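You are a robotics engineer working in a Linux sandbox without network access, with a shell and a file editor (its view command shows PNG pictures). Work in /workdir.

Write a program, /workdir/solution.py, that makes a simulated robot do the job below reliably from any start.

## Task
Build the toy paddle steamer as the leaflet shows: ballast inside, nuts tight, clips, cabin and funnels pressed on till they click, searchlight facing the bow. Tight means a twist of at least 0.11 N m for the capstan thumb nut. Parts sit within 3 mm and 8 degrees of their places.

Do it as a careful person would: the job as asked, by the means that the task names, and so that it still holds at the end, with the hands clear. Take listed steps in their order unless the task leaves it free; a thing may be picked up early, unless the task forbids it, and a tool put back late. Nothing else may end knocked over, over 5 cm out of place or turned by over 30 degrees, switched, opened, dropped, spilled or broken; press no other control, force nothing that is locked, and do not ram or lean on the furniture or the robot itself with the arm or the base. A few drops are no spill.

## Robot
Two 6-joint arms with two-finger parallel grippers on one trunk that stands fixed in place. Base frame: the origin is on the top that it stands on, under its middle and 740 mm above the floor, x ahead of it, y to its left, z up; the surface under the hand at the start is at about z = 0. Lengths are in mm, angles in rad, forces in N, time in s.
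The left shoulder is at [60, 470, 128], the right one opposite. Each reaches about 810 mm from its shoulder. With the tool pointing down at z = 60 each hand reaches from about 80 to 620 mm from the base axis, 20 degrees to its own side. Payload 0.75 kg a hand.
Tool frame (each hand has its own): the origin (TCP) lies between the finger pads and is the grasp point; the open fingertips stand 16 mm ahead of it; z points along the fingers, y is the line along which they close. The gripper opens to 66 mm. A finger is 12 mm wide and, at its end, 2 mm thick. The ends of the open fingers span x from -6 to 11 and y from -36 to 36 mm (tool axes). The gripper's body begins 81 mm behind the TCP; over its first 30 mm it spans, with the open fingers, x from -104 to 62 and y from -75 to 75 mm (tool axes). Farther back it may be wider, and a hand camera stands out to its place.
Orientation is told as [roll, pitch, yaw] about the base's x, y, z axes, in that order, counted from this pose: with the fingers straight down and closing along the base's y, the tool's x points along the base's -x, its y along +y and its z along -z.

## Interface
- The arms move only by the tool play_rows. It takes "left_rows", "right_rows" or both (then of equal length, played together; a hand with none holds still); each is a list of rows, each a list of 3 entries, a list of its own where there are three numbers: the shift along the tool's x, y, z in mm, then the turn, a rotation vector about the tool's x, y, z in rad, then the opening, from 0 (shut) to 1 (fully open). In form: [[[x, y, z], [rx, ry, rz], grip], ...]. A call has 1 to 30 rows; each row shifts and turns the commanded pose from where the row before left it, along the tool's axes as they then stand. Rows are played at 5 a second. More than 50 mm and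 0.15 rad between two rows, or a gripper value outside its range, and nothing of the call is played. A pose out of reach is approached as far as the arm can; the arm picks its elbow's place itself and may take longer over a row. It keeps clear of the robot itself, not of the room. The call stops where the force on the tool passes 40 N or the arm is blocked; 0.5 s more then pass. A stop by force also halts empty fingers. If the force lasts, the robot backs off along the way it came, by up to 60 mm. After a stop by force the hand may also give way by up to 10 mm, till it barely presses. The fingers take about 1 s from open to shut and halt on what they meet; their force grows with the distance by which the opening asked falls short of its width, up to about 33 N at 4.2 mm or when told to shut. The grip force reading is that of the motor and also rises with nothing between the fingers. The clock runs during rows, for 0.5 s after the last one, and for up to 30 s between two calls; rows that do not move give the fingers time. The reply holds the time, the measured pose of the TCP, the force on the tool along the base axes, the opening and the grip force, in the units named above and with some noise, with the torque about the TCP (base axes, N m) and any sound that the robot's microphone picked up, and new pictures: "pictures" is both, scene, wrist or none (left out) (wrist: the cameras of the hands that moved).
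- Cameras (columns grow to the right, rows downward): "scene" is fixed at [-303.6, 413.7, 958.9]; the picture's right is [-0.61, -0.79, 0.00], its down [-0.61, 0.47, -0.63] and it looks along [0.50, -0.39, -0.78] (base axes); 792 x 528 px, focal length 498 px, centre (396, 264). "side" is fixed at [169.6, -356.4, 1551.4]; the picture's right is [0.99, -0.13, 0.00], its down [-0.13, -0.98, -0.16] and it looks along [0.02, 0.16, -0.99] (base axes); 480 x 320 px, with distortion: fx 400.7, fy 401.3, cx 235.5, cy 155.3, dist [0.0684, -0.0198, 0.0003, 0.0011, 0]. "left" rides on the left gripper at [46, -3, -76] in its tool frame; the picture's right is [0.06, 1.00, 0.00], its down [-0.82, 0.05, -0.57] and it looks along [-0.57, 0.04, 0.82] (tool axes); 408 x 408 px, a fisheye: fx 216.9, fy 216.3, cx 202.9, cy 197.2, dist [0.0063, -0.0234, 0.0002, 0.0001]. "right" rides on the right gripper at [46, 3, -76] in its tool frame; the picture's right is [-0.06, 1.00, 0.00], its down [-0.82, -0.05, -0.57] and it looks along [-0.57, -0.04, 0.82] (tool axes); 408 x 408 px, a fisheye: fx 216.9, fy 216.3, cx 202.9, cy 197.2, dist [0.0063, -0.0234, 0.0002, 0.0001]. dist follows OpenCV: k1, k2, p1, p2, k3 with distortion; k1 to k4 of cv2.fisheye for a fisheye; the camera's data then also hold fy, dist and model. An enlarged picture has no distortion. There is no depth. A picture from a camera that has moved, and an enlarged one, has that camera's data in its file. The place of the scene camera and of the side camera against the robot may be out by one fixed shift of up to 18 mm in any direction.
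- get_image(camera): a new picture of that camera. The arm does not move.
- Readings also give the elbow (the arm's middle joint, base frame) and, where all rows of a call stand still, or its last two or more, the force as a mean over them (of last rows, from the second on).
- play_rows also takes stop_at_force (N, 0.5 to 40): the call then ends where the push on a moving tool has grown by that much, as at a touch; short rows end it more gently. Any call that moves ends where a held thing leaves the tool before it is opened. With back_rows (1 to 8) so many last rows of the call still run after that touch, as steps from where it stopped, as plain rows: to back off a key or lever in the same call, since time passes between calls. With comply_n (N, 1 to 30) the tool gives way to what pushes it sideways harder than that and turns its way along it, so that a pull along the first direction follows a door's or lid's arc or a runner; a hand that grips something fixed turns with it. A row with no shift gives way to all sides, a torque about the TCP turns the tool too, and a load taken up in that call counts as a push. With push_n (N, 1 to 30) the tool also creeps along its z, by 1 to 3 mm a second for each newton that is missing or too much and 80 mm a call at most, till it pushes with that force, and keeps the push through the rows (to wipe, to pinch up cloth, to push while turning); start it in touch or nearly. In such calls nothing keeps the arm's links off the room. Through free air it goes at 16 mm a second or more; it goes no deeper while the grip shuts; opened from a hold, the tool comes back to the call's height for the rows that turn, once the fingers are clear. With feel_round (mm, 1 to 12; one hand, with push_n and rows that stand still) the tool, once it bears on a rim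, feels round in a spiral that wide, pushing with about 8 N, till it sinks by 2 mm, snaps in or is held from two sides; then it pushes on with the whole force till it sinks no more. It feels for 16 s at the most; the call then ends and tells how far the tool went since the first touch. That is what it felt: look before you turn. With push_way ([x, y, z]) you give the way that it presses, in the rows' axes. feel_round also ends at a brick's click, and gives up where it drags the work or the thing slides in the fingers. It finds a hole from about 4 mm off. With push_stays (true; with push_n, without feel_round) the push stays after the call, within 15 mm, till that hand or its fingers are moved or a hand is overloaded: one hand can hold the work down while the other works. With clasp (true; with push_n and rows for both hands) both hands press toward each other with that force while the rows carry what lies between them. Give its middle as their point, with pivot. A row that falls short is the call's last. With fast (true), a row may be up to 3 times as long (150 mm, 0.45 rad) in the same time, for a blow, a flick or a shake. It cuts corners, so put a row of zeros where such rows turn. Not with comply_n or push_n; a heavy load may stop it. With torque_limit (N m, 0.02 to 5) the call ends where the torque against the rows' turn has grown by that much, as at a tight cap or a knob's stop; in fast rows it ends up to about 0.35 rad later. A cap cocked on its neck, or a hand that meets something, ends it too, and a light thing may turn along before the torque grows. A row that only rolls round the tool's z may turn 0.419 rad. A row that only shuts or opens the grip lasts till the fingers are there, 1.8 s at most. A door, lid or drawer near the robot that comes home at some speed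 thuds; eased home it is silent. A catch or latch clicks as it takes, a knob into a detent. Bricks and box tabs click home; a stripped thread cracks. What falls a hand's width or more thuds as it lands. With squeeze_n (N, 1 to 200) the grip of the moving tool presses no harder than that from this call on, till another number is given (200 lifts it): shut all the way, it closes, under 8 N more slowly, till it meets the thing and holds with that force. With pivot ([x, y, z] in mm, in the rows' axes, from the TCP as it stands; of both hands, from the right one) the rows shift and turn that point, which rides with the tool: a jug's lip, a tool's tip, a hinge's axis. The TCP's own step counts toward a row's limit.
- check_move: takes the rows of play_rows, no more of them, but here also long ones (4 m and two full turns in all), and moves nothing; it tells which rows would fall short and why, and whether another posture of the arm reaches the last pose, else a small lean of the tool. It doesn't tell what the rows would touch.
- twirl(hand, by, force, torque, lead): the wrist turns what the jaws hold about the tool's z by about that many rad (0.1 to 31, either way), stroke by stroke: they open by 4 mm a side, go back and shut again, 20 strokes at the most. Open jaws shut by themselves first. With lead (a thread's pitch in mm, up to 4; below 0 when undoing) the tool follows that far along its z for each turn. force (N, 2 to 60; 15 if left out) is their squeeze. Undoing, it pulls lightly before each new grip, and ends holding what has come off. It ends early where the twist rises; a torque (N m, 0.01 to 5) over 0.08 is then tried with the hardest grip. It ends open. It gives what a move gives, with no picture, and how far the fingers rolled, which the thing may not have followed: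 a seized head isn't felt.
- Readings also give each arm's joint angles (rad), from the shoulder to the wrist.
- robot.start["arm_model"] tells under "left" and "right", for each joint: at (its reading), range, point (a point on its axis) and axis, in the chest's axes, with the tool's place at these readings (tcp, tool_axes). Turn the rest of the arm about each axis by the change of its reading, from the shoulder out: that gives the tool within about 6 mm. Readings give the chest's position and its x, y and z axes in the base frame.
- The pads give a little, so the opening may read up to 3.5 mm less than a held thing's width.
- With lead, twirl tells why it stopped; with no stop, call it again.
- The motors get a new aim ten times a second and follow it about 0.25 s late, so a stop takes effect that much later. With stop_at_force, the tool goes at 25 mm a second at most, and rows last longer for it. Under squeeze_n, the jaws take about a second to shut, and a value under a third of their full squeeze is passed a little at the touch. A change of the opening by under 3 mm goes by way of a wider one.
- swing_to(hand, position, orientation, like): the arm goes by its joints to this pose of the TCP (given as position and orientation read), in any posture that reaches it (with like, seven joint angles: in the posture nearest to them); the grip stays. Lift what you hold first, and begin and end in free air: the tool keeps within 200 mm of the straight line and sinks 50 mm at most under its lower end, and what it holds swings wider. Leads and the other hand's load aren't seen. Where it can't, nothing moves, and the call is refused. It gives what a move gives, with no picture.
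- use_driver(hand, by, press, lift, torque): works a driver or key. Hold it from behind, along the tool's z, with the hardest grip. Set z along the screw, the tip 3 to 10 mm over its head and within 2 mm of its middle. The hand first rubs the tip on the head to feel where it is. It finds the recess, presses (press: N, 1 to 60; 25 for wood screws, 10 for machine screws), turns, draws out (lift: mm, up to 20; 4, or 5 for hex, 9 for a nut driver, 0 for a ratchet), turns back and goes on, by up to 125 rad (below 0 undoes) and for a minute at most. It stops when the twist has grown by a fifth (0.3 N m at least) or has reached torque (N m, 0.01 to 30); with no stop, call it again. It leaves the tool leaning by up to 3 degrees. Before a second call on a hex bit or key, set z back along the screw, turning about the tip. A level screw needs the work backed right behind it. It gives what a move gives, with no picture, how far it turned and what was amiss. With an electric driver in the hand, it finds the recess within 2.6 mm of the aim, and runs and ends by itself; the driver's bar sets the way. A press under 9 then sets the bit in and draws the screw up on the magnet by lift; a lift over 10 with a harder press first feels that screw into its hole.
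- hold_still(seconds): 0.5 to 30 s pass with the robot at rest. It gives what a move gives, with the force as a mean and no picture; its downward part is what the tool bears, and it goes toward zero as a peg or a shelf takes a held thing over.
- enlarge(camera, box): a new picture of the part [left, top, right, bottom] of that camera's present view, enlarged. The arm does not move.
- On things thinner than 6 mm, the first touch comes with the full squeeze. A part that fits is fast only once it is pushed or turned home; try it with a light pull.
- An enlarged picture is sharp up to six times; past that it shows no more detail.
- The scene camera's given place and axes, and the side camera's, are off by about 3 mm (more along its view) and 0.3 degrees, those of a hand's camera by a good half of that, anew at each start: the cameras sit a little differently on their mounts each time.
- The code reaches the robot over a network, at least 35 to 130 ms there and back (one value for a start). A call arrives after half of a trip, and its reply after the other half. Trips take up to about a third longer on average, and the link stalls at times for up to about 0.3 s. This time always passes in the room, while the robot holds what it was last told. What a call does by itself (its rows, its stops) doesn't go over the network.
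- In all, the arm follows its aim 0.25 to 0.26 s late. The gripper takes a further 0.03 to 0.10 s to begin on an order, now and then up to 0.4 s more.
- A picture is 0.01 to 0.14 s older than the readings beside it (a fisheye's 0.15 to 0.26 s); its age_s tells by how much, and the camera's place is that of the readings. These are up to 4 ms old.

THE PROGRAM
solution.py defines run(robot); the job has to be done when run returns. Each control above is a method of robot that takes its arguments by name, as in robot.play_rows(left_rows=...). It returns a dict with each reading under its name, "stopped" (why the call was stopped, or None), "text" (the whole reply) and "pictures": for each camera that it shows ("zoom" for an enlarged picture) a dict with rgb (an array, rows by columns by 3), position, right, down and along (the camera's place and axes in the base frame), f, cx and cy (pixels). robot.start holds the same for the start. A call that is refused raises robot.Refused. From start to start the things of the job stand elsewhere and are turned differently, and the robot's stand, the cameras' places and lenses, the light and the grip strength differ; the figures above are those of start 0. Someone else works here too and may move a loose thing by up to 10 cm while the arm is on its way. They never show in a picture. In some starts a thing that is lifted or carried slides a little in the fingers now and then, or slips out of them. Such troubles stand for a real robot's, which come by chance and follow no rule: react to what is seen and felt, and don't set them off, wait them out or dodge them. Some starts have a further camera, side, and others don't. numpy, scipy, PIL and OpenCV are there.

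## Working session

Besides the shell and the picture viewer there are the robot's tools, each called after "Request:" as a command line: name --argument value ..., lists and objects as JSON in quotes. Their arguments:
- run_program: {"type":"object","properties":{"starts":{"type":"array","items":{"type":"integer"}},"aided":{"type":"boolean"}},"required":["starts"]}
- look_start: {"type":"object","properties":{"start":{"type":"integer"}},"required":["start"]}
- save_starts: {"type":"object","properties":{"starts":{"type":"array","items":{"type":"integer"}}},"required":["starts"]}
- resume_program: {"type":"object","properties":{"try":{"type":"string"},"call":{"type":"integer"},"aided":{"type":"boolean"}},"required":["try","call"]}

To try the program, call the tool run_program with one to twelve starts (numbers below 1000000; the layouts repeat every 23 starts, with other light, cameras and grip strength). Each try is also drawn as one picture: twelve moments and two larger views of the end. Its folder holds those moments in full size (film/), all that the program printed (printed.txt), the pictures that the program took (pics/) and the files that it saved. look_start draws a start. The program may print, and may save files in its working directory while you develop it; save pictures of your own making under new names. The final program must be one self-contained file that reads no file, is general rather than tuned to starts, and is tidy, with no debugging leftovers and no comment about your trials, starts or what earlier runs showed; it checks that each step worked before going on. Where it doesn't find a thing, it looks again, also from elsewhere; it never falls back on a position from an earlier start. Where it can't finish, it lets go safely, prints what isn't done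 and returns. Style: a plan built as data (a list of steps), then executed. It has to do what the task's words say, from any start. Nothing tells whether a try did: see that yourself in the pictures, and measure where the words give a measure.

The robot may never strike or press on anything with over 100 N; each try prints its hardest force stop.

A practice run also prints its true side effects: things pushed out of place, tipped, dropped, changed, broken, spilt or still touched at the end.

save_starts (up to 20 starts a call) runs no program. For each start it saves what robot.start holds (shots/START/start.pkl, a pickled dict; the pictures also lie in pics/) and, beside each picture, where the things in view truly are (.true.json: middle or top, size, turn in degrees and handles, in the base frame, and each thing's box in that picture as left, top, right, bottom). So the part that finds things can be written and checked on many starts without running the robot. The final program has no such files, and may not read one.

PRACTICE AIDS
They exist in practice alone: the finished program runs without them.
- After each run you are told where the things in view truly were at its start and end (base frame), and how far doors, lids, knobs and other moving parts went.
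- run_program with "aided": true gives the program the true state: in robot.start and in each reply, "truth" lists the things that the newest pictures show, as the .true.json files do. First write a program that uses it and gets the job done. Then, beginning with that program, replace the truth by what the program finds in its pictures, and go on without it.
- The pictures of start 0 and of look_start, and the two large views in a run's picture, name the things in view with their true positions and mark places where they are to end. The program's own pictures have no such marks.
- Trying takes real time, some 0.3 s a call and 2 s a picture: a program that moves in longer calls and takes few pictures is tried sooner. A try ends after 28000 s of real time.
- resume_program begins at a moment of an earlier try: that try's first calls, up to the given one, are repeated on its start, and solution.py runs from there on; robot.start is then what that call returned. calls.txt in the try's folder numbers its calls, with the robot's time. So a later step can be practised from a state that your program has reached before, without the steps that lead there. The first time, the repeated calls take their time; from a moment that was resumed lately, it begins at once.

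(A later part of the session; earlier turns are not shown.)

```bash
cd /workdir && sed -n 800,1250p solution.py
```

```text
class Lost(Trouble):
    """The part has left the fingers."""


class Listening:
    """The robot, with a count of the snap fits that its microphone has heard take and come loose."""

    def __init__(self, robot):
        self.robot, self.start = robot, robot.start
        self.snaps, self.pops, self.popped_last = 0, 0, False

    def call(self, control, **arguments):
        try:
            reply = getattr(self.robot, control)(**arguments)
        except self.robot.Refused as refusal:
            raise Trouble(f"the robot refuses: {refusal}") from refusal
        heard = " ".join(line for line in reply.get("text", "").splitlines() if line.startswith("heard"))
        self.snaps += heard.count("snap")
        self.pops += heard.count("pop")
        if "snap" in heard or "pop" in heard:
            self.popped_last = heard.rfind("pop") > heard.rfind("snap")
        return reply

    def picture(self, camera, box=None):
        if box is None:
            return self.call("get_image", camera=camera)["pictures"][camera]
        return self.call("enlarge", camera=camera, box=box)["pictures"]["zoom"]


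def turned(axis, angles):
    c, s = np.cos(angles), np.sin(angles)
    R = np.zeros(np.shape(angles) + (3, 3))
    i, j = (axis + 1) % 3, (axis + 2) % 3
    R[..., axis, axis], R[..., i, i], R[..., j, j], R[..., j, i], R[..., i, j] = 1, c, c, s, -s
    return R


class Chain:
    """Base turn, two links and a roll-pitch-roll wrist. All joints at zero point straight up."""

    def __init__(self, model, chest, tool):
        used = [i for i, axis in enumerate(model["axis"]) if norm(np.array(axis)) > 0.5]
        points = apply(chest, np.array(model["point"])[used])
        self.shoulder = points[1]
        self.upper, self.fore = norm(points[2] - points[1]), norm(points[4] - points[2])
        self.hand = norm(apply(chest, model["tcp"]) - points[4])
        rest = np.array(model["at"])[used]
        signs = np.sign(np.sum(self.jacobian(self.solve(tool))[3:].T * np.array(model["axis"])[used], axis=1))
        q = self.solve(tool, signs * rest)
        limits = q[:, None] + signs[:, None] * (np.array(model["range"])[used] - rest[:, None])
        self.low, self.high = limits.min(axis=1), limits.max(axis=1)
        self.joints = lambda readings: q + signs * (np.array(readings)[used] - rest)

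    def frames(self, q):
        """Each joint's axes after its turn, and the elbow, wrist and tool points."""
        axes = [turned(2, q[..., 0])]
        for i, axis in enumerate((1, 1, 2, 1, 2), 1):
            axes.append(axes[-1] @ turned(axis, q[..., i]))
        elbow = self.shoulder + self.upper * axes[1][..., 2]
        wrist = elbow + self.fore * axes[2][..., 2]
        return axes, elbow, wrist, wrist + self.hand * axes[5][..., 2]

    def forward(self, q):
        axes, _, _, tip = self.frames(q)
        T = np.zeros(q.shape[:-1] + (4, 4))
        T[..., :3, :3], T[..., :3, 3], T[..., 3, 3] = axes[5], tip, 1
        return T

    def jacobian(self, q, point=None):
        axes, elbow, wrist, tip = self.frames(q)
        spins = np.array([R[:, k] for R, k in zip(axes, (2, 1, 1, 2, 1, 2))])
        pivots = np.array([self.shoulder, self.shoulder, elbow, wrist, wrist, wrist])
        return np.c_[np.cross(spins, (tip if point is None else point) - pivots), spins].T

    def solve(self, T, near=None):
        """Joint angles for tool poses, elbow up; not a number where they are out of reach."""
        w = T[..., :3, 3] - self.hand * T[..., :3, 2] - self.shoulder
        cosine = (np.sum(w ** 2, axis=-1) - self.upper ** 2 - self.fore ** 2) / (2 * self.upper * self.fore)
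        bend = np.where(np.abs(cosine) < 1, np.arccos(np.clip(cosine, -1, 1)), np.nan)
        turn = np.arctan2(w[..., 1], w[..., 0])
        lean = (np.arctan2(np.hypot(w[..., 0], w[..., 1]), w[..., 2])
                - np.arctan2(self.fore * np.sin(bend), self.upper + self.fore * cosine))
        R = np.swapaxes(turned(2, turn) @ turned(1, lean + bend), -1, -2) @ T[..., :3, :3]
        q = np.stack([turn, lean, bend, np.arctan2(R[..., 1, 2], R[..., 0, 2]),
                      np.arccos(np.clip(R[..., 2, 2], -1, 1)), np.arctan2(R[..., 2, 1], -R[..., 2, 0])], axis=-1)
        return q if near is None else near + wrap(q - near)

    def room(self, q):
        """How far the joints are from their limits and from stretched postures, in rad; below 0 if beyond."""
        room = np.minimum(q - np.maximum(self.low, [-2.1, -9, 0.3, -1.6, 0.2, -9]),
                          np.minimum(self.high, [2.1, 9, 9, 1.6, 9, 9]) - q).min(axis=-1)
        return np.nan_to_num(room, nan=-1.0)

    def elbow_corners(self, q):
        """Two points at the upper arm's far end, which stands out behind the elbow."""
        axes, elbow, _, _ = self.frames(q)
        return elbow[..., None, :] + np.array([[-59, 25, -12], [-59, -25, -12]]) @ np.swapaxes(axes[1], -1, -2)


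def between(A, B, count):
    """Poses along the straight way from A to B, without A."""
    step = gap(A, B)
    return np.array([nudged(A, step * k / count) for k in range(1, count + 1)])


class Arm:
    """One arm. Poses and joint angles are the true ones as far as the offsets are known."""

    def __init__(self, robot, side):
        self.robot, self.side, start = robot, side, robot.start
        chest = pose(start["chest position"], np.array(start["chest axes"]).T)
        self.chain = Chain(start["arm_model"][side], chest, self.told_pose(start))
        self.lens = View(start["pictures"][side])
        self.told_mount = inv(self.told_pose(start)) @ self.lens.T
        self.mount = self.told_mount.copy()
        self.offsets = np.zeros(6)
        self.opening, self.wood = 1.0, None
        self.read(start)
        self.forget_aim()

    def told_pose(self, reply):
        axes = Rotation.from_euler("xyz", reply[self.side + "_orientation"]).as_matrix() @ DOWNWARD
        return pose(reply[self.side + "_position"], axes)

    def read(self, reply):
        angles = self.chain.joints(reply[self.side + "_joint angles"])
        solved = self.chain.solve(self.told_pose(reply), angles)
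        self.told = solved if np.all(np.abs(solved - angles) < 0.05) else angles
        self.width = reply[self.side + "_gripper_width"]
        self.force = np.array(reply.get(self.side + "_mean force", reply[self.side + "_force"]))
        self.twist = -self.told_pose(reply)[:3, 2] @ reply[self.side + "_wrist_torque"]

    @property
    def q(self):
        return self.told + self.offsets

    @property
    def tool(self):
        return self.chain.forward(self.q)

    def wound_up(self):
        """How far the motors' aim lies beyond the first three joints, from the force they report."""
        wrist = self.chain.frames(self.told)[2]
        return -self.chain.jacobian(self.told, wrist)[:3].T @ self.force / STIFFNESS

    def forget_aim(self):
        """After a stop the motors' aim is no longer the one sent: reckon it anew."""
        self.aim = self.told + self.wound_up()
        self.edges = np.array([-SLACK, SLACK])
        self.heading = np.zeros(6)

    def send(self, aims, rest=1, **options):
        """Play the motors' aims, one a row where the row limits allow it. Returns why it stopped, if it did."""
        rows, before = [], self.chain.forward(self.aim)
        for T in self.chain.forward(np.array(aims)):
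            step = gap(before, T)
            count = int(max(norm(step[:3]) / 49, norm(step[3:]) / 0.147)) + 1
            for after in between(before, T, count):
                row = inv(before) @ after
                rows.append([row[:3, 3].tolist(), rotvec(row).tolist(), self.opening])
                before = after
        return self.play(rows, aims[-1], rest, **options)

    def roll(self, angle, pace=0.41, rest=2, **options):
        """Turn the last joint alone, by at most the pace a row."""
        count = int(abs(angle) / pace) + 1
        self.heading[5] = np.sign(angle)
        rows = [[[0, 0, 0], [0, 0, angle / count], self.opening]] * count
        return self.play(rows, self.aim + angle * np.eye(6)[5], rest, **options)

    def play(self, rows, aim, rest, **options):
        rows, fell_short = rows + [[[0, 0, 0], [0, 0, 0], self.opening]] * rest, False
        for first in range(0, len(rows), 30):
            reply = self.robot.call("play_rows", **{self.side + "_rows": rows[first:first + 30]}, **options)
            self.aim = np.array(aim)
            self.read(reply)
            fell_short |= "out of reach" in reply.get("text", "")
            if reply["stopped"]:
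                self.forget_aim()
                return reply["stopped"]
        if fell_short or np.any(np.abs(self.aim - self.told - self.wound_up()) > 0.15):
            self.forget_aim()
        return None

    def follow(self, path, rest=1, free=True):
        """Go along joint angles, always aiming past them by the friction that is in the way."""
        path, start = np.array(path) - self.offsets, self.told
        heading, lead, aims, turns = self.heading, self.aim - self.told, [], np.zeros(6, bool)
        moving = np.zeros(6, bool)
        for before, after in zip([start, *path], path):
            ahead = (after if len(path) > 12 else path[-1]) - before
            now = np.abs(ahead) > 0.0003
            turns = np.where(now, np.sign(ahead) != heading, turns) | (turns & (len(path) <= 12))
            heading = np.where(now, np.sign(ahead), heading)
            lead = np.where(now, np.where(heading > 0, self.edges[1], self.edges[0]), lead)
            moving |= now
            if not aims and turns.any():
                aims.append(start + lead)
            aims.append(after + lead)
        self.heading = heading
        stopped = self.send(aims, rest)
        if free and not stopped and self.heading.any() and self.force[2] < BEARING:
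            self.learn_friction(moving, turns & (np.abs(path[-1] - start) < 0.06))
        return stopped

    def learn_friction(self, moved, turned_back):
        """A joint that has just moved rests at one edge of its friction band."""
        for j in np.flatnonzero(moved):
            this = int(self.heading[j] > 0)
            change = self.aim[j] - self.told[j] - self.edges[this, j]
            width = self.edges[1, j] - self.edges[0, j] + self.heading[j] * change * turned_back[j]
            self.edges[this, j] += change
            self.edges[1 - this, j] = self.edges[this, j] - self.heading[j] * np.clip(width, 0.6 * SLACK[j], 3 * SLACK[j])

    def line(self, T, speed=150.0, rest=2, free=True):
        step = gap(self.tool, T)
        count = int(max(norm(step[:3]), 300 * norm(step[3:])) / (0.2 * speed)) + 1
        path = self.chain.solve(between(self.tool, T, count), self.q)
        if self.chain.room(path[-1]) < -0.1 or np.isnan(path).any():
            raise Trouble("a pose is out of reach")
        return self.follow(path, rest, free)

    def settle(self, T, within=1.2, speed=60.0, tries=3):
        """Bring the tool to a pose, correcting until the readings agree or it bears on something.

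        The large joints stick and overshoot, so the wrist corrects what it can, and each try asks for less.
        """
        miss = np.full(6, np.inf)
        for k in range(tries):
            by_wrist = abs(miss[2]) < within and norm(miss[:2]) < 3 and norm(miss[3:5]) < 1.5 * DEG
            if self.nudge(T[:3, 3], 0.8 * miss[[0, 1, 5]]) if by_wrist else self.line(T, speed, rest=3):
                raise Trouble("the arm was stopped on its way")
            miss = gap(self.tool, T)
            if self.force[2] > BEARING:
                return self.ease()
            if max(norm(miss[:3]), 80 * abs(miss[5]), 50 * norm(miss[3:5])) < within * (1 + 0.3 * k):
                break

    def rise(self, height):
        """Go straight up, or by the shoulder where the arm cannot."""
        try:
            self.line(lifted(self.tool, height), speed=80)
        except Trouble:
            self.dip(self.tool[:3, 3], -height)

    def wrist_turn(self, point, step):
        """The turns of the wrist's joints that shift a point of the tool in x and y and turn the tool about z."""
        return np.r_[0, 0, 0, np.linalg.solve(self.chain.jacobian(self.q, point)[[0, 1, 5], 3:], step)]

    def nudge(self, point, step, free=True):
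        """A fine correction by the wrist alone, whose joints have the least friction."""
        return self.follow([self.q + self.wrist_turn(point, step)], 3, free)

    def relax(self):
        """Take the aim of the shoulder and elbow into the middle of their friction, where they do not creep."""
        middle = self.told + self.edges.mean(axis=0)
        self.send([self.aim + (middle - self.aim) * [0, 1, 0.5, 0, 0, 0]], rest=2)

    def way_down(self, point):
        """How a point of the tool moves per mm that it sinks when the shoulder alone turns, and that turn."""
        swing = self.chain.jacobian(self.q, point)[:3, 1]
        return swing / -swing[2], -1 / swing[2]

    def dip(self, point, depth, straight_after=np.inf, rest=3):
        """Lower or raise a point of the tool by the shoulder alone: with the other joints at rest it strays least.

        Past a given depth the wrist makes up for the shoulder's arc.
        """
        way, turn = self.way_down(point)
        sunk = np.linspace(0, depth, int(abs(depth) / 4) + 2)
        aims = self.aim + np.maximum(sunk - straight_after, 0)[:, None] * self.wrist_turn(point, [-way[0], -way[1], 0])
        edge = self.told[1] + self.edges[int(depth > 0), 1]
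        aims[:, 1] = (max(edge, self.aim[1]) if depth > 0 else edge) + sunk * turn
        self.heading[1] = np.sign(depth)
        return self.send(aims, rest)

    def wiggle(self, point, angle):
        """Turn to and fro about the upright through a point, so that a part bearing on a rim can slide in."""
        turn = self.wrist_turn(point, [0, 0, angle])
        self.heading = np.zeros(6)
        return self.send([self.aim + share * turn for share in (0.5, 1, 1, 0, -1, -1, 0, 0.6, 0, -0.3, 0)], rest=3)

    def pressing(self, point, force):
        """The motors' aim at which the tool, resting as it is, pushes with a force at a point."""
        lead = self.chain.jacobian(self.q, point)[:3].T @ force / STIFFNESS
        return self.told + self.edges.mean(axis=0) + lead + np.clip(lead, -SLACK, SLACK)

    def press(self, point, newtons, rest=3):
        self.heading = np.zeros(6)
        return self.send(np.linspace(self.aim, self.pressing(point, -newtons * UP), 5)[1:], rest)

    def ease(self):
        """Stop pushing, and stay."""
        self.heading = np.zeros(6)
        self.send(np.linspace(self.aim, self.told + self.edges.mean(axis=0), 3)[1:])

    def grip(self, width, **options):
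        self.opening = float(np.clip(width / FULL_OPENING, 0, 1))
        self.send([self.aim], **options)

    def camera(self, q=None):
        return self.chain.forward(self.q if q is None else q) @ self.mount

    def fingers(self):
        return [(mesh, self.tool @ at(y=side * self.width / 2)) for mesh, side in zip(FINGERS, (1, -1))]

    def links(self, q):
        """Rough bodies of the whole arm, which hide the table from the fixed camera."""
        axes, elbow, _, tip = self.chain.frames(q)
        origins = self.chain.shoulder, self.chain.shoulder, elbow, tip
        return [(mesh, pose(origin, axes[k])) for mesh, origin, k in zip(LINKS, origins, (0, 1, 2, 5))]

    def placed(self, picture):
        view = View(picture, self.wood)
        view.told = self.chain.solve(view.T @ inv(self.told_mount), self.told)
        if not np.all(np.abs(view.told - self.told) < 0.05):
            view.told = self.told
        view.T, view.fingers = self.camera(view.told + self.offsets), self.fingers()
        return view

    def look(self, points=None, margin=6.0):
        """A picture of the hand's camera: the whole of it, or enlarged round some points."""
        self.lens.T = self.camera()
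        box = None if points is None else self.lens.box(points, margin)
        whole = box is None or box[2] - box[0] > 0.75 * self.lens.size[0]
        return self.placed(self.robot.picture(self.side, None if whole else box))


# ---------------------------------------------------------------- finding things in pictures

class Thing:
    """Something on the table at pose T. A fitted part also has its place in the boat's frame."""

    def __init__(self, name, T, score=1.0):
        self.name, self.mesh, self.T, self.score = name, MESHES[name], T, score
        self.place, self.tight = None, False

    @property
    def body(self):
        return self.mesh, self.T

    @property
    def screen(self):
        """The body as it hides others; a tray is sunk a little, lest its floor hide what stands on it."""
        return self.mesh, lifted(self.T, -3.5 if self.name.endswith("tray") else 0)

    @property
    def middle(self):
        return apply(self.T, self.mesh.middle)

    def distance(self, points):
        """From points to the boxes round this thing; below 0 inside."""
        local = apply(inv(self.T), points)[..., None, :]
        out = np.maximum(self.mesh.boxes[:, 0] - local, local - self.mesh.boxes[:, 1])
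        return (norm(np.maximum(out, 0)) + np.minimum(out.max(axis=-1), 0)).min(axis=-1)

    def overlaps(self, other):
        return any(np.mean(a.distance(apply(b.T, b.mesh.spots[:60])) < -1.5) > 0.15 for a, b in ((self, other), (other, self)))


def floor_level(point, things):
    """The height of the tray, or of the part of the boat, that is under a point."""
    levels = [0.0]
    for thing in things:
        local, (low, high) = apply(inv(thing.T), point), np.swapaxes(thing.mesh.boxes, 0, 1)
        if thing.name.endswith("tray") and np.all(np.abs(local[:2]) < (151, 136)):
            levels.append(4.0)
        elif thing.place is not None:
            under = np.all((low[:, :2] < local[:2]) & (local[:2] < high[:, :2]), axis=1) & (high[:, 2] < local[2] + 8)
            levels.extend(thing.T[2, 3] + high[under, 2])
    return max(levels)


def turnings(name):
    """Upright attitudes of a kind of thing that look different."""
    order = KINDS[name].order
    if name in ("leaflet", "hull tray", "fittings tray"):
        return [at(yaw=a * DEG) for a in range(-20, 21, 5)]
    return [at(yaw=a * DEG) for a in np.arange(0, 360 / order, 7.5)] if order else [at()]


def places_to_try(view, name, things, screens, region):
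    """Points at the height of the thing's middle round which the picture shows its paint."""
    kind, mesh = KINDS[name], MESHES[name]
    grid = TABLE.reshape(-1, 3) + mesh.middle[2] * UP
    if region is not None:
        grid = grid[norm(grid[:, :2] - region[0][:2]) < region[1]]
    grid = grid[view.shows(view.project(grid), 0)]
    if not len(grid):
        return grid
    small = view.cache.setdefault("small", view.shrunk(np.median([view.scale(p) for p in grid[::97]]) / 0.7))
    pixels, scale = small.project(grid), small.scale(np.median(grid, axis=0))
    paint = small.paint(kind.paint)
    if kind.paint == "black":
        size = 2 * int(22 * scale) + 1
        paint = paint - cv2.morphologyEx(paint, cv2.MORPH_OPEN, np.ones((size, size)))
    if kind.paint == "tan":
        size = 2 * int(90 * scale) + 1
        paint = paint * np.minimum(3 * cv2.blur(small.paint("grey"), (size, size)), 1)
    size = 2 * int(np.ptp(mesh.points, axis=0).min() / 4 * scale) + 1
    grid = grid[sample(cv2.blur(paint, (size, size)), pixels) > 0.4]
    if kind.paint in ("white", "steel"):
        size = 2 * int(mesh.radius / 2 * scale) + 1
        grid = grid[sample(cv2.blur(sum(edge_maps(small)), (size, size)), small.project(grid)) > 0.12]
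    return grid[in_sight(view, grid, screens)]


def judge(view, name, T, screens, floor, belief=firmness(8, 2, 1.5, 8)):
    """Fit a guess to the picture; the thing's score tells how well edges and paint agree."""
    mesh = MESHES[name]
    middle, grain = apply(T, mesh.middle), max(mesh.radius / 25, 0.8)
    part = view.crop(middle, mesh.radius + 4 * grain).shrunk(view.scale(middle) * grain / 2.5)
    fit = Fit([part], alone(mesh), T, belief, screens=screens, reach=(2.5 * grain, grain), count=200)
    paint, share = paint_match(part, mesh, fit.T, screens)
    if KINDS[name].paint in ("red", "yellow", "black"):
        paint *= 1 - 0.7 * spill(part, mesh, fit.T, KINDS[name].paint)
    if name == "ballast":
        paint *= min(0.3 + spill(part, mesh, fit.T, "wood or grey" if floor else "wood"), 1.0)
    return Thing(name, fit.T, min(fit.support, fit.all_round, 1.0) * paint * min(share / 0.6, 1.0))


def hunt(view, name, things, screens=(), region=None, attitudes=None):
    """Likely poses of a kind of thing in a view, apart from the things that are known."""
    mesh, found = MESHES[name], []
    screens = list(screens) + [thing.screen for thing in things]
    seeds = places_to_try(view, name, things, screens, region)
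    while len(seeds):
        reach = max(0.09 * norm(seeds[0] - view.T[:3, 3]), mesh.radius)
        near = seeds[norm(seeds - seeds[0]) < 1.6 * reach]
        middle = (near.min(axis=0) + near.max(axis=0)) / 2
        radius = np.abs(near - middle).max() + 0.3 * mesh.radius + 4
        seeds = seeds[norm(seeds - seeds[0]) >= 1.6 * reach]
        poses = []
        for A in attitudes or turnings(name):
            points = apply(A, mesh.points)
            foot = np.r_[apply(A, mesh.middle)[:2], points[:, 2].min()]
            poses.append(at(*middle[:2], floor_level(middle, things) + KINDS[name].perch) @ at(*-foot) @ A)
        for rank in slide(view, mesh, poses, radius, peaks=8 if mesh.radius > 100 else 1 + (radius > mesh.radius), rivals=3):
            tried = [judge(view, name, T, screens, floor_level(T[:3, 3], things))
                     for score, T in rank if score > max(0.1, 0.7 * rank[0][0])]
            found += sorted(tried, key=lambda thing: -thing.score)[:1]
    kept = []
    for thing in sorted(found, key=lambda thing: -thing.score):
        if not any(norm(thing.middle - other.middle) < mesh.radius for other in kept) \
                and not any(thing.overlaps(other) for other in things if not other.name.endswith("tray")):
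            kept.append(thing)
    return kept


# ---------------------------------------------------------------- what is where, and the ways round it
```

```bash
cd /workdir && sed -n 1250,1600p solution.py
```

```text
# ---------------------------------------------------------------- what is where, and the ways round it

POSTS = np.array([(0, 0, 52, 45), (0, 0, 42, 100), (-15, 0, 24, 500),      # the robot's own: x, y, radius, top
                  (60, 470, 112, 25), (60, 470, 64, 200), (60, -470, 112, 25), (60, -470, 64, 200)], float)
KEEP_OUT = 114.0, 80.0   # radius and top of the space round its own shoulder that a hand is not let into
ALCOVE = np.array([[-420.0, -312.0], [375.0, 988.0]])   # the table's corners, between walls, from the fittings tray
SHELF_HEIGHT = 640.0
SURE, DOUBTFUL = 0.68, 0.6   # scores of a thing that need not be looked at again, and of one that should be
LEANS = np.array([0, 10, -10, 20, -20, 30, -30, 40, -40, 50, -50]) * DEG


def distance_to(cells):
    """How far each cell of the table is from the nearest of these, in mm."""
    return 5 * np.minimum(cv2.distanceTransform((~cells).astype(np.uint8), cv2.DIST_L2, 3), 200)


def on_map(values, points):
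    """A map of the table, read at some points."""
    return sample(values.astype(np.float32), (points[..., 1::-1] - TABLE[0, 0, 1::-1]) / 5)


def hand_balls(opening):
    """Balls (x, y, z, radius in the tool's frame) that cover the hand."""
    sections = [(16.7, -1.5, 9, 0, 1, 0), (9, -4.5, 10.5, 0.7, 5, 0.3), (0, -8, 12, 1.5, 10, 1), (-10, -11, 13, 3, 15, 2),
                (-23, -15, 15, 5, 21, 3), (-38, -22, 25, 6, 24, 4), (-55, -28, 28, 7, 28, 6)]
    fingers = [(x, side * (opening / 2 + y), z, r) for z, x0, x1, y0, y1, r in sections
               for x in np.linspace(x0, x1, 3 if z > -20 else 4) for y in (y0, y1) for side in (1, -1)]
    body = [(x, y, -89, 14) for x in np.linspace(-27, 54, 5) for y in np.linspace(-67, 67, 8)]
    bump = [(x, y, -97, 16) for x in (-50, -72, -94) for y in (-18, 0, 18)]
    return np.array(fingers + body + bump + [(52, 0, -84, 22), (0, 0, -135, 50), (0, 0, -200, 45)])


def grasp_pose(name, yaw, lean):
    """The tool's pose in the frame of a part that it holds."""
    kind = KINDS[name]
    pad = 0.0 if name == "nut" else 3.0
    return at(0, 0, kind.height, yaw) @ pose(axes=rot([0, lean, 0]) @ DOWNWARD) @ at(-pad, 0, kind.deep - FINGER_LENGTH)


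def roomy_opening(name):
    return min(KINDS[name].width + (8 if name == "ballast" else 11), FULL_OPENING)


def variants(name):
    """Turns about z that leave a part as it is."""
    order = 24 if name == "crown" else KINDS[name].order or 24
    return np.array([at(yaw=k * 2 * PI / order) for k in range(order)])


class Bench:
    """The things on the table, and which of its cells have been seen bare."""

    def __init__(self):
        self.things, self.walls = [], np.array([[-100.0, -570.0], [670.0, 570.0]])
        self.bare = np.zeros(TABLE.shape[:2], bool)
        self.clutter = np.full(TABLE.shape[:2], 999.0, np.float32)
        self.shunned = []

    def named(self, name):
        return [thing for thing in self.things if thing.name == name]

    def loose(self):
        return [thing for thing in self.things if thing.name in PARTS and thing.place is None]

    def screens(self, without=()):
        return [thing.screen for thing in self.things if thing not in without and thing.score >= 0.5]

    def wanted(self):
        return [name for name in PARTS if sum(thing.score >= SURE for thing in self.named(name)) < KINDS[name].count]

    def likeliest(self, name):
        """The loose parts of a kind, without the rivals that are left over."""
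        ranked = sorted(self.named(name), key=lambda thing: (thing.place is None, -thing.score))
        return [thing for thing in ranked[:KINDS[name].count] if thing.place is None]

    def lacks(self, name):
        return not any(thing.score >= SURE for thing in self.likeliest(name))

    def search(self, view, screens=(), region=None, names=None):
        """Look for the parts that are missing or in doubt, large ones first; the likeliest and one rival are kept."""
        names = self.wanted() if names is None else names
        for group in (PARTS[:4], PARTS[4:]):
            sure = [thing for thing in self.things if thing.score >= SURE]
            found = [thing for name in group if name in names for thing in hunt(view, name, sure, screens, region)
                     if self.on_table(thing.middle, 20, 0)]
            doubtful = [thing for thing in self.things if thing.score < SURE]
            self.things = sure
            for thing in sorted(found + doubtful, key=lambda thing: -thing.score):
                kin = self.named(thing.name)
                needed = len(kin) < KINDS[thing.name].count
                rival = len(kin) == KINDS[thing.name].count and thing.score > max(0.55, min(other.score for other in kin) - 0.15)
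                if thing.score > 0.4 and (needed or rival) and not any(
                        thing.overlaps(other) for other in self.things if not other.name.endswith("tray")):
                    self.things.append(thing)

    def mark_bare(self, view, screens=()):
        on_tray = np.zeros(self.bare.shape, bool)
        for tray in self.named("hull tray") + self.named("fittings tray"):
            on_tray |= np.all(np.abs(apply(inv(tray.T), TABLE)[..., :2]) < (156, 141), axis=-1)
        small = view.shrunk(view.size[0] / 800)
        pixels = small.project(TABLE)
        wood, grey = (sample(small.paint(name), pixels) > 0.3 for name in ("wood", "grey"))
        bare = (wood | (grey & on_tray & (sample(small.paint("black"), pixels) < 0.9))) & small.shows(pixels)
        bare &= norm(TABLE - view.T[:3, 3]) < 2 * view.T[2, 3]
        bare[bare] = in_sight(view, TABLE[bare], screens)
        self.bare |= bare

    def unexplained(self, margin, least):
        """Patches, at least so many cells wide, that were neither seen bare nor lie at a known thing."""
        cells = ~self.bare & (self.clearance(TABLE + UP * 12, trays=False, clutter=False, doubts=False) > margin)
        return cv2.morphologyEx(cells.astype(np.uint8), cv2.MORPH_OPEN, np.ones((least, least))) > 0

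    def mark_clutter(self):
        """Whatever else stands at the back of the table is taken to be tall."""
        self.clutter = distance_to(self.unexplained(25, 6) & (TABLE[..., 0] > self.walls[1, 0] - 125))

    def to_walls(self, points):
        return np.minimum((self.walls[1] - points[..., :2]).min(axis=-1), points[..., 1] - self.walls[0, 1])

    @staticmethod
    def to_posts(points):
        return np.min([np.maximum(norm(points[..., :2] - (x, y)) - radius, points[..., 2] - top) for x, y, radius, top in POSTS], axis=0)

    def on_table(self, points, from_walls, from_posts):
        return (self.to_walls(points) > from_walls) & (self.to_posts(points) > from_posts) & (points[..., 0] > self.walls[0, 0])

    def elbow_room(self, arm, q):
        return self.to_walls(arm.chain.elbow_corners(q)).min(axis=-1) - 32

    @staticmethod
    def own_room(arm, q):
        """How far the hand, open and where the robot reckons it to be, is from the space that it is not let into."""
        tools, balls = arm.chain.forward(q - arm.offsets), hand_balls(FULL_OPENING)
        points = balls[:, :3] @ np.swapaxes(tools[..., :3, :3], -1, -2) + tools[..., None, :3, 3]
        beyond = np.stack([norm(points[..., :2] - arm.chain.shoulder[:2]), points[..., 2]], axis=-1) - KEEP_OUT
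        return np.min(norm(np.maximum(beyond, 0)) + np.minimum(beyond.max(axis=-1), 0) - balls[:, 3], axis=-1)

    def clearance(self, points, without=(), trays=True, clutter=True, doubts=True):
        """The distance from points to the nearest thing, post or wall; exact up to 60 mm."""
        flat = points.reshape(-1, 3)
        room = np.min([self.to_walls(flat), self.to_posts(flat), SHELF_HEIGHT - flat[:, 2]], axis=0)
        if clutter:
            room = np.minimum(room, np.maximum(on_map(self.clutter, flat) - 5, flat[:, 2] - 170))
        for thing in self.things:
            if thing in without or (thing.name.endswith("tray") and not trays) or (thing.score < SURE and not doubts):
                continue
            local = apply(inv(thing.T), flat)
            low, high = thing.mesh.boxes[:, 0].min(axis=0), thing.mesh.boxes[:, 1].max(axis=0)
            near = np.flatnonzero(norm(np.maximum(np.maximum(low - local, local - high), 0)) < np.minimum(room, 60))
            room[near] = np.minimum(room[near], thing.distance(flat[near]))
        return room.reshape(points.shape[:-1])

    def margins(self, tools, balls, without=()):
        """For each tool pose, the room that each ball has."""
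        points = balls[:, :3] @ np.swapaxes(tools[..., :3, :3], -1, -2) + tools[..., None, :3, 3]
        return np.minimum(self.clearance(points, without), points[..., 2] + 2) - balls[:, 3]

    def costs(self, arm, tools, opening, rise, without=()):
        """How awkward it is to come down onto each tool pose: near the joints' limits or things, or tried in vain."""
        tools = np.array(tools)
        flat = tools.reshape(-1, 4, 4)
        stages = np.repeat(flat[:, None], 3, axis=1)
        stages[..., 2, 3] += [0, min(rise, 25), rise]
        q = arm.chain.solve(stages)
        room = np.minimum(arm.chain.room(q), np.nan_to_num(self.elbow_room(arm, q)) / 150).min(axis=1)
        cost = np.where(room > 0.03, (np.maximum(0.3 - room, 0) / 0.15) ** 2, np.inf)
        fit = np.flatnonzero(np.isfinite(cost))
        if len(fit):
            balls = hand_balls(opening)
            margin = self.margins(stages[fit, :2], balls, without).min(axis=1)
            wanted = 3 + 0.7 * np.minimum(balls[:, 3], 10)
            cost[fit] += np.sum(0.4 * np.clip(1 - margin / wanted, 0, 1) ** 2 + 3 * np.maximum(-margin, 0), axis=1)
            cost[fit] += 0.03 * q[fit, 0, 5] ** 2 + 0.3 * np.maximum(4 - self.own_room(arm, q[fit]).min(axis=1), 0) ** 2
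        for T in self.shunned:
            alike = norm((flat - T)[:, :3, :3].reshape(-1, 9)) < 0.4, np.abs(flat[:, :3, 1] @ T[:3, 1]) > 0.95
            cost += 4 * (norm(flat[:, :3, 3] - T[:3, 3]) < 25) * np.sum(alike, axis=0)
        return cost.reshape(tools.shape[:-2])

    def grasp_costs(self, arm, name, T, rise, without=(), leans=LEANS):
        """Costs by lean and yaw of holding a part at pose T."""
        grasps = np.array([[grasp_pose(name, yaw, lean) for yaw in KINDS[name].yaws] for lean in leans])
        costs = self.costs(arm, T @ grasps, roomy_opening(name), rise, without)
        return costs + (leans[:, None] / (20 * DEG)) ** 2 + 6 * KINDS[name].spare

    def route(self, arm, goal, load, leeway):
        """Joint angles from here to the goal, as low as leaves room for the hand and what it carries.

        Where no way has all the room that is wanted, the best may fall short of it by the leeway.
        """
        balls = hand_balls(FULL_OPENING)
        balls = balls if load is None else np.r_[balls, load]
        start, best = arm.q, None
        ends = self.margins(arm.chain.forward(np.array([start, goal])), balls).min(axis=1)
        for swing_in, height, pull_in in itertools.product((0, 1), (0, 150, 190, 230, 270, 310, 350), (1.0, 0.8, 1.4)):
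            corners = [raised(arm.chain, q, height, pull_in) for q in (start, goal)]
            inward = [q + (np.clip(q[0], *sorted(-np.sign(arm.chain.shoulder[1]) * np.array([0.35, 1.0]))) - q[0]) * np.eye(6)[0]
                      for q in corners]
            corners = [start, corners[0], *inward * swing_in, corners[1], goal]
            legs = [steps(arm.chain, a, b) for a, b in zip(corners, corners[1:])]
            path = np.concatenate([steps(arm.chain, a, b, 0.5) for a, b in zip(corners, corners[1:])])
            tools = arm.chain.forward(path)
            away = norm(tools[:, None, :2, 3] - arm.chain.forward(np.array([start, goal]))[:, :2, 3])
            lowest = (tools[:, 2:3, :3] @ balls[:, :3].T)[:, 0].min(axis=1) + tools[:, 2, 3]
            needed = np.minimum(np.min(ends - 4 + 0.5 * away, axis=1), 25)
            spare = min(np.min(self.margins(tools, balls).min(axis=1) - needed),
                        np.min(lowest - np.minimum(1.2 * away.min(axis=1), 100)),
                        3 * (self.elbow_room(arm, path).min() - min(self.elbow_room(arm, np.array([start, goal])).min() - 2, 10)))
            if best is None or spare > best[0]:
                best = spare, np.concatenate([np.r_[leg, leg[-1:]] for leg, a in zip(legs, corners) if norm(leg[-1] - a) > 1e-6] or legs)
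            if spare >= 0:
                break
        if best[0] < -leeway:
            raise NoWay("there is no clear way for the arm")
        return best[1]

    def viewpoints(self, arm, point, distance, leans=(0, 15, -15, 30, -30, 45, -45)):
        """Joint angles from which the hand's camera sees a point beyond the fingertips, and their leans."""
        turns = [(yaw, lean * DEG) for lean in leans for yaw in np.arange(16) * PI / 8]
        stand_off = at(*(-arm.mount[:3, 3] - distance * unit(np.array([-0.08, 0, 1]))))
        tools = np.array([at(*point, yaw) @ pose(axes=rot([0, lean, 0]) @ DOWNWARD) @ stand_off for yaw, lean in turns])
        q = arm.chain.solve(tools)
        fit = np.flatnonzero((arm.chain.room(q) > 0.08) & (self.elbow_room(arm, q) > 15))
        fit = fit[self.margins(tools[fit], hand_balls(FULL_OPENING)).min(axis=1) > 30] if len(fit) else fit
        return q[fit], np.abs(turns)[fit, 1]

    def relay_spots(self, thing, arms):
        """Bare places that these arms reach, the best first; for each, the poses in which the thing has room there."""
        floor = np.minimum(self.side_room(TABLE, thing), distance_to(self.unexplained(10, 4)))
        grid, order = TABLE[40:134:2, ::2].reshape(-1, 3), KINDS[thing.name].order
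        yaws = np.arange(0, 360 / order, 30) * DEG if order in (1, 2, 4) else np.zeros(1)
        rim = thing.mesh.points[np.argmax(thing.mesh.points[:, :2] @ circle(1, 16).T, axis=0)]
        footprint = np.r_[rim, (rim + np.roll(rim, 1, axis=0)) / 2, thing.mesh.spots[:50]]
        room = np.array([on_map(floor, grid[:, None] + apply(at(yaw=yaw), footprint)).min(axis=1) for yaw in yaws])
        reach = np.array([norm(grid[:, :2] - arm.chain.shoulder[:2]) for arm in arms])
        worth = np.minimum(room.max(axis=0), 45) - 0.4 * np.maximum(reach.max(axis=0) - 490, 0) - 0.4 * np.maximum(260 - reach.min(axis=0), 0)
        worth = worth - 0.01 * norm(grid - thing.T[:3, 3]) - 1000 * (room.max(axis=0) < 6)
        for _ in range(6):
            best = np.argmax(worth)
            if worth[best] > -100:
                yield [at(*grid[best, :2], floor_level(grid[best], self.things), yaw) for yaw in yaws[room[:, best] >= 6]]
            worth[norm(grid - grid[best]) < 45] = -1000

    def side_room(self, points, without):
        """The level distance from points on a floor to whatever stands on it."""
        room = np.minimum(self.to_walls(points) - 40, self.to_posts(points))
        for thing in self.things:
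            boxes = thing.mesh.boxes[thing.mesh.boxes[:, 1, 2] > 5] if thing.name.endswith("tray") else thing.mesh.boxes
            local = apply(inv(thing.T), points)[..., None, :2]
            if thing is not without:
                room = np.minimum(room, norm(np.maximum(np.maximum(boxes[:, 0, :2] - local, local - boxes[:, 1, :2]), 0)).min(axis=-1))
        return room


def raised(chain, q, height, pull_in):
    """The posture with the tool lifted to a height, and its reach scaled as asked or as far as needed."""
    T = chain.forward(q)
    if T[2, 3] >= height and pull_in == 1:
        return q
    out = (T[:3, 3] - chain.shoulder) * [1, 1, 0]
    for share in np.arange(np.clip(pull_in, min(280 / norm(out), 1), max(400 / norm(out), 1)), 0.5, -0.04):
        lift = chain.solve(pose(T[:3, 3] - (1 - share) * out + max(height - T[2, 3], 0) * UP, T[:3, :3]), q)
        if chain.room(lift) > min(chain.room(q), 0.1) - 0.03:
            return lift
    return q - [0, 0.3, 0, 0, 0, 0]


def steps(chain, a, b, share=1.0):
    """Joint angles from a to b, without a, no farther apart than a share of the longest row."""
    tools = chain.forward(np.linspace(a, b, 9))
    length = max(norm(np.diff(tools[:, :3, 3], axis=0)).max() / 44, norm(np.diff(tools[:, :3, :3], axis=0).reshape(8, 9)).max() / 0.195)
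    return np.linspace(a, b, int(8 * length / share) + 2)[1:]


# ---------------------------------------------------------------- survey and calibration

class Calibration:
    """The arms' joint offsets and the hull's pose that best explain what the hands' cameras saw of the hull."""

    def __init__(self, arms, hull):
        self.arms, self.hull, self.guess = arms, hull, hull.T
        self.sightings, self.unknowns = [], np.zeros(6 * len(arms) + 3)
        self.mounts = {arm: firmness(1.5, 1.5, 0.15, 0.15) for arm in arms}

    def fit_mount(self, arm, view):
        """Where the camera sits on the hand, from the open fingertips in its picture."""
        tips = [(mesh, inv(arm.mount) @ at(y=side * FULL_OPENING / 2)) for mesh, side in zip(FINGERTIPS, (1, -1))]
        view = copy.copy(view)
        view.T = arm.mount
        fit = Fit([view], tips, arm.mount, self.mounts[arm], reach=(4, 3, 2, 1, 0.7))
        if fit.support > 0.8:
            arm.mount = arm.mount @ inv(fit.T) @ arm.mount
            self.mounts[arm] = self.mounts[arm] + fit.information * 0.2

    def add(self, arm, view):
        """Take in a picture of the hull, if the hull shows clearly in it."""
        self.fit_mount(arm, view)
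        view.T = arm.camera(view.told + arm.offsets)
        view.balance()
        rated = []
        for spread in (0, 4, 8):
            for x, y in circle(spread * DEG, 1 + 2 * spread):
                start = view.T @ pose(axes=rot([x, y, 0])) @ inv(view.T) @ self.hull.T
                fit = Fit([view], alone(self.hull.mesh), start, firmness(40, 20, 6, 10), screens=view.fingers,
                          reach=(14, 10, 7, 5, 3, 2, 1.5), count=250)
                paint, share = paint_match(view, self.hull.mesh, fit.T, view.fingers)
                rated.append((min(fit.support, paint + 0.2) * (share > 0.3 and fit.seen >= 100), fit))
            score, fit = max(rated, key=lambda item: item[0])
            if score > 0.8:
                break
        if score < 0.7:
            return False
        lever = np.linalg.inv(np.eye(6) + np.pad(np.cross(np.eye(3), view.T[:3, 3] - fit.T[:3, 3]), ((0, 3), (3, 0))))
        spread = 3 * lever @ np.linalg.inv(fit.information + firmness(40, 20, 6, 10)) @ lever.T
        spread += np.linalg.inv(firmness(0.5, 0.5, 0.15, 0.15))
        self.sightings.append((arm, view.told, inv(fit.T) @ view.T, np.linalg.inv(np.linalg.cholesky(spread))))
        self.solve()
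        if np.any(np.abs(arm.offsets) > 4 * OFFSET_SPREAD):
            self.sightings.pop()
            self.solve()
            return False
        return True

    def misses(self, unknowns):
        hull = nudged(self.guess, np.r_[unknowns[-3:-1], 0, 0, 0, unknowns[-1]])
        offsets = dict(zip(self.arms, unknowns[:-3].reshape(-1, 6)))
        misses = [weigh @ gap(hull @ camera, arm.camera(told + offsets[arm])) for arm, told, camera, weigh in self.sightings]
        misses = [miss / (1 + np.mean(miss ** 2) / 9) ** 0.25 for miss in misses]
        return np.concatenate(misses + [unknowns / np.r_[np.tile(OFFSET_SPREAD, len(self.arms)), 12, 12, 0.5 * DEG]])

    def solve(self):
        self.unknowns = least_squares(self.misses, self.unknowns, x_scale="jac").x
        self.hull.T = nudged(self.guess, np.r_[self.unknowns[-3:-1], 0, 0, 0, self.unknowns[-1]])
        for arm, offsets in zip(self.arms, self.unknowns[:-3].reshape(-1, 6)):
            arm.offsets = offsets


# ---------------------------------------------------------------- the job

ROLLS = {"pennant": (-5, 0, 5), "searchlight": range(-30, 31, 6)}   # turns to try for parts that roll between the pads
LANDMARKS = ("hull", "deck", "cabin", "funnel", "wheelhouse", "roof")   # the parts by which the boat is followed
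ABOARD = 20.0   # a part higher than this is on the boat, where it may be perched on anything


class Missing(Trouble):
    """A thing is not where it was last seen."""

    def __init__(self, thing):
        super().__init__(f"the {thing.name} is not where it was")
        self.thing = thing
```

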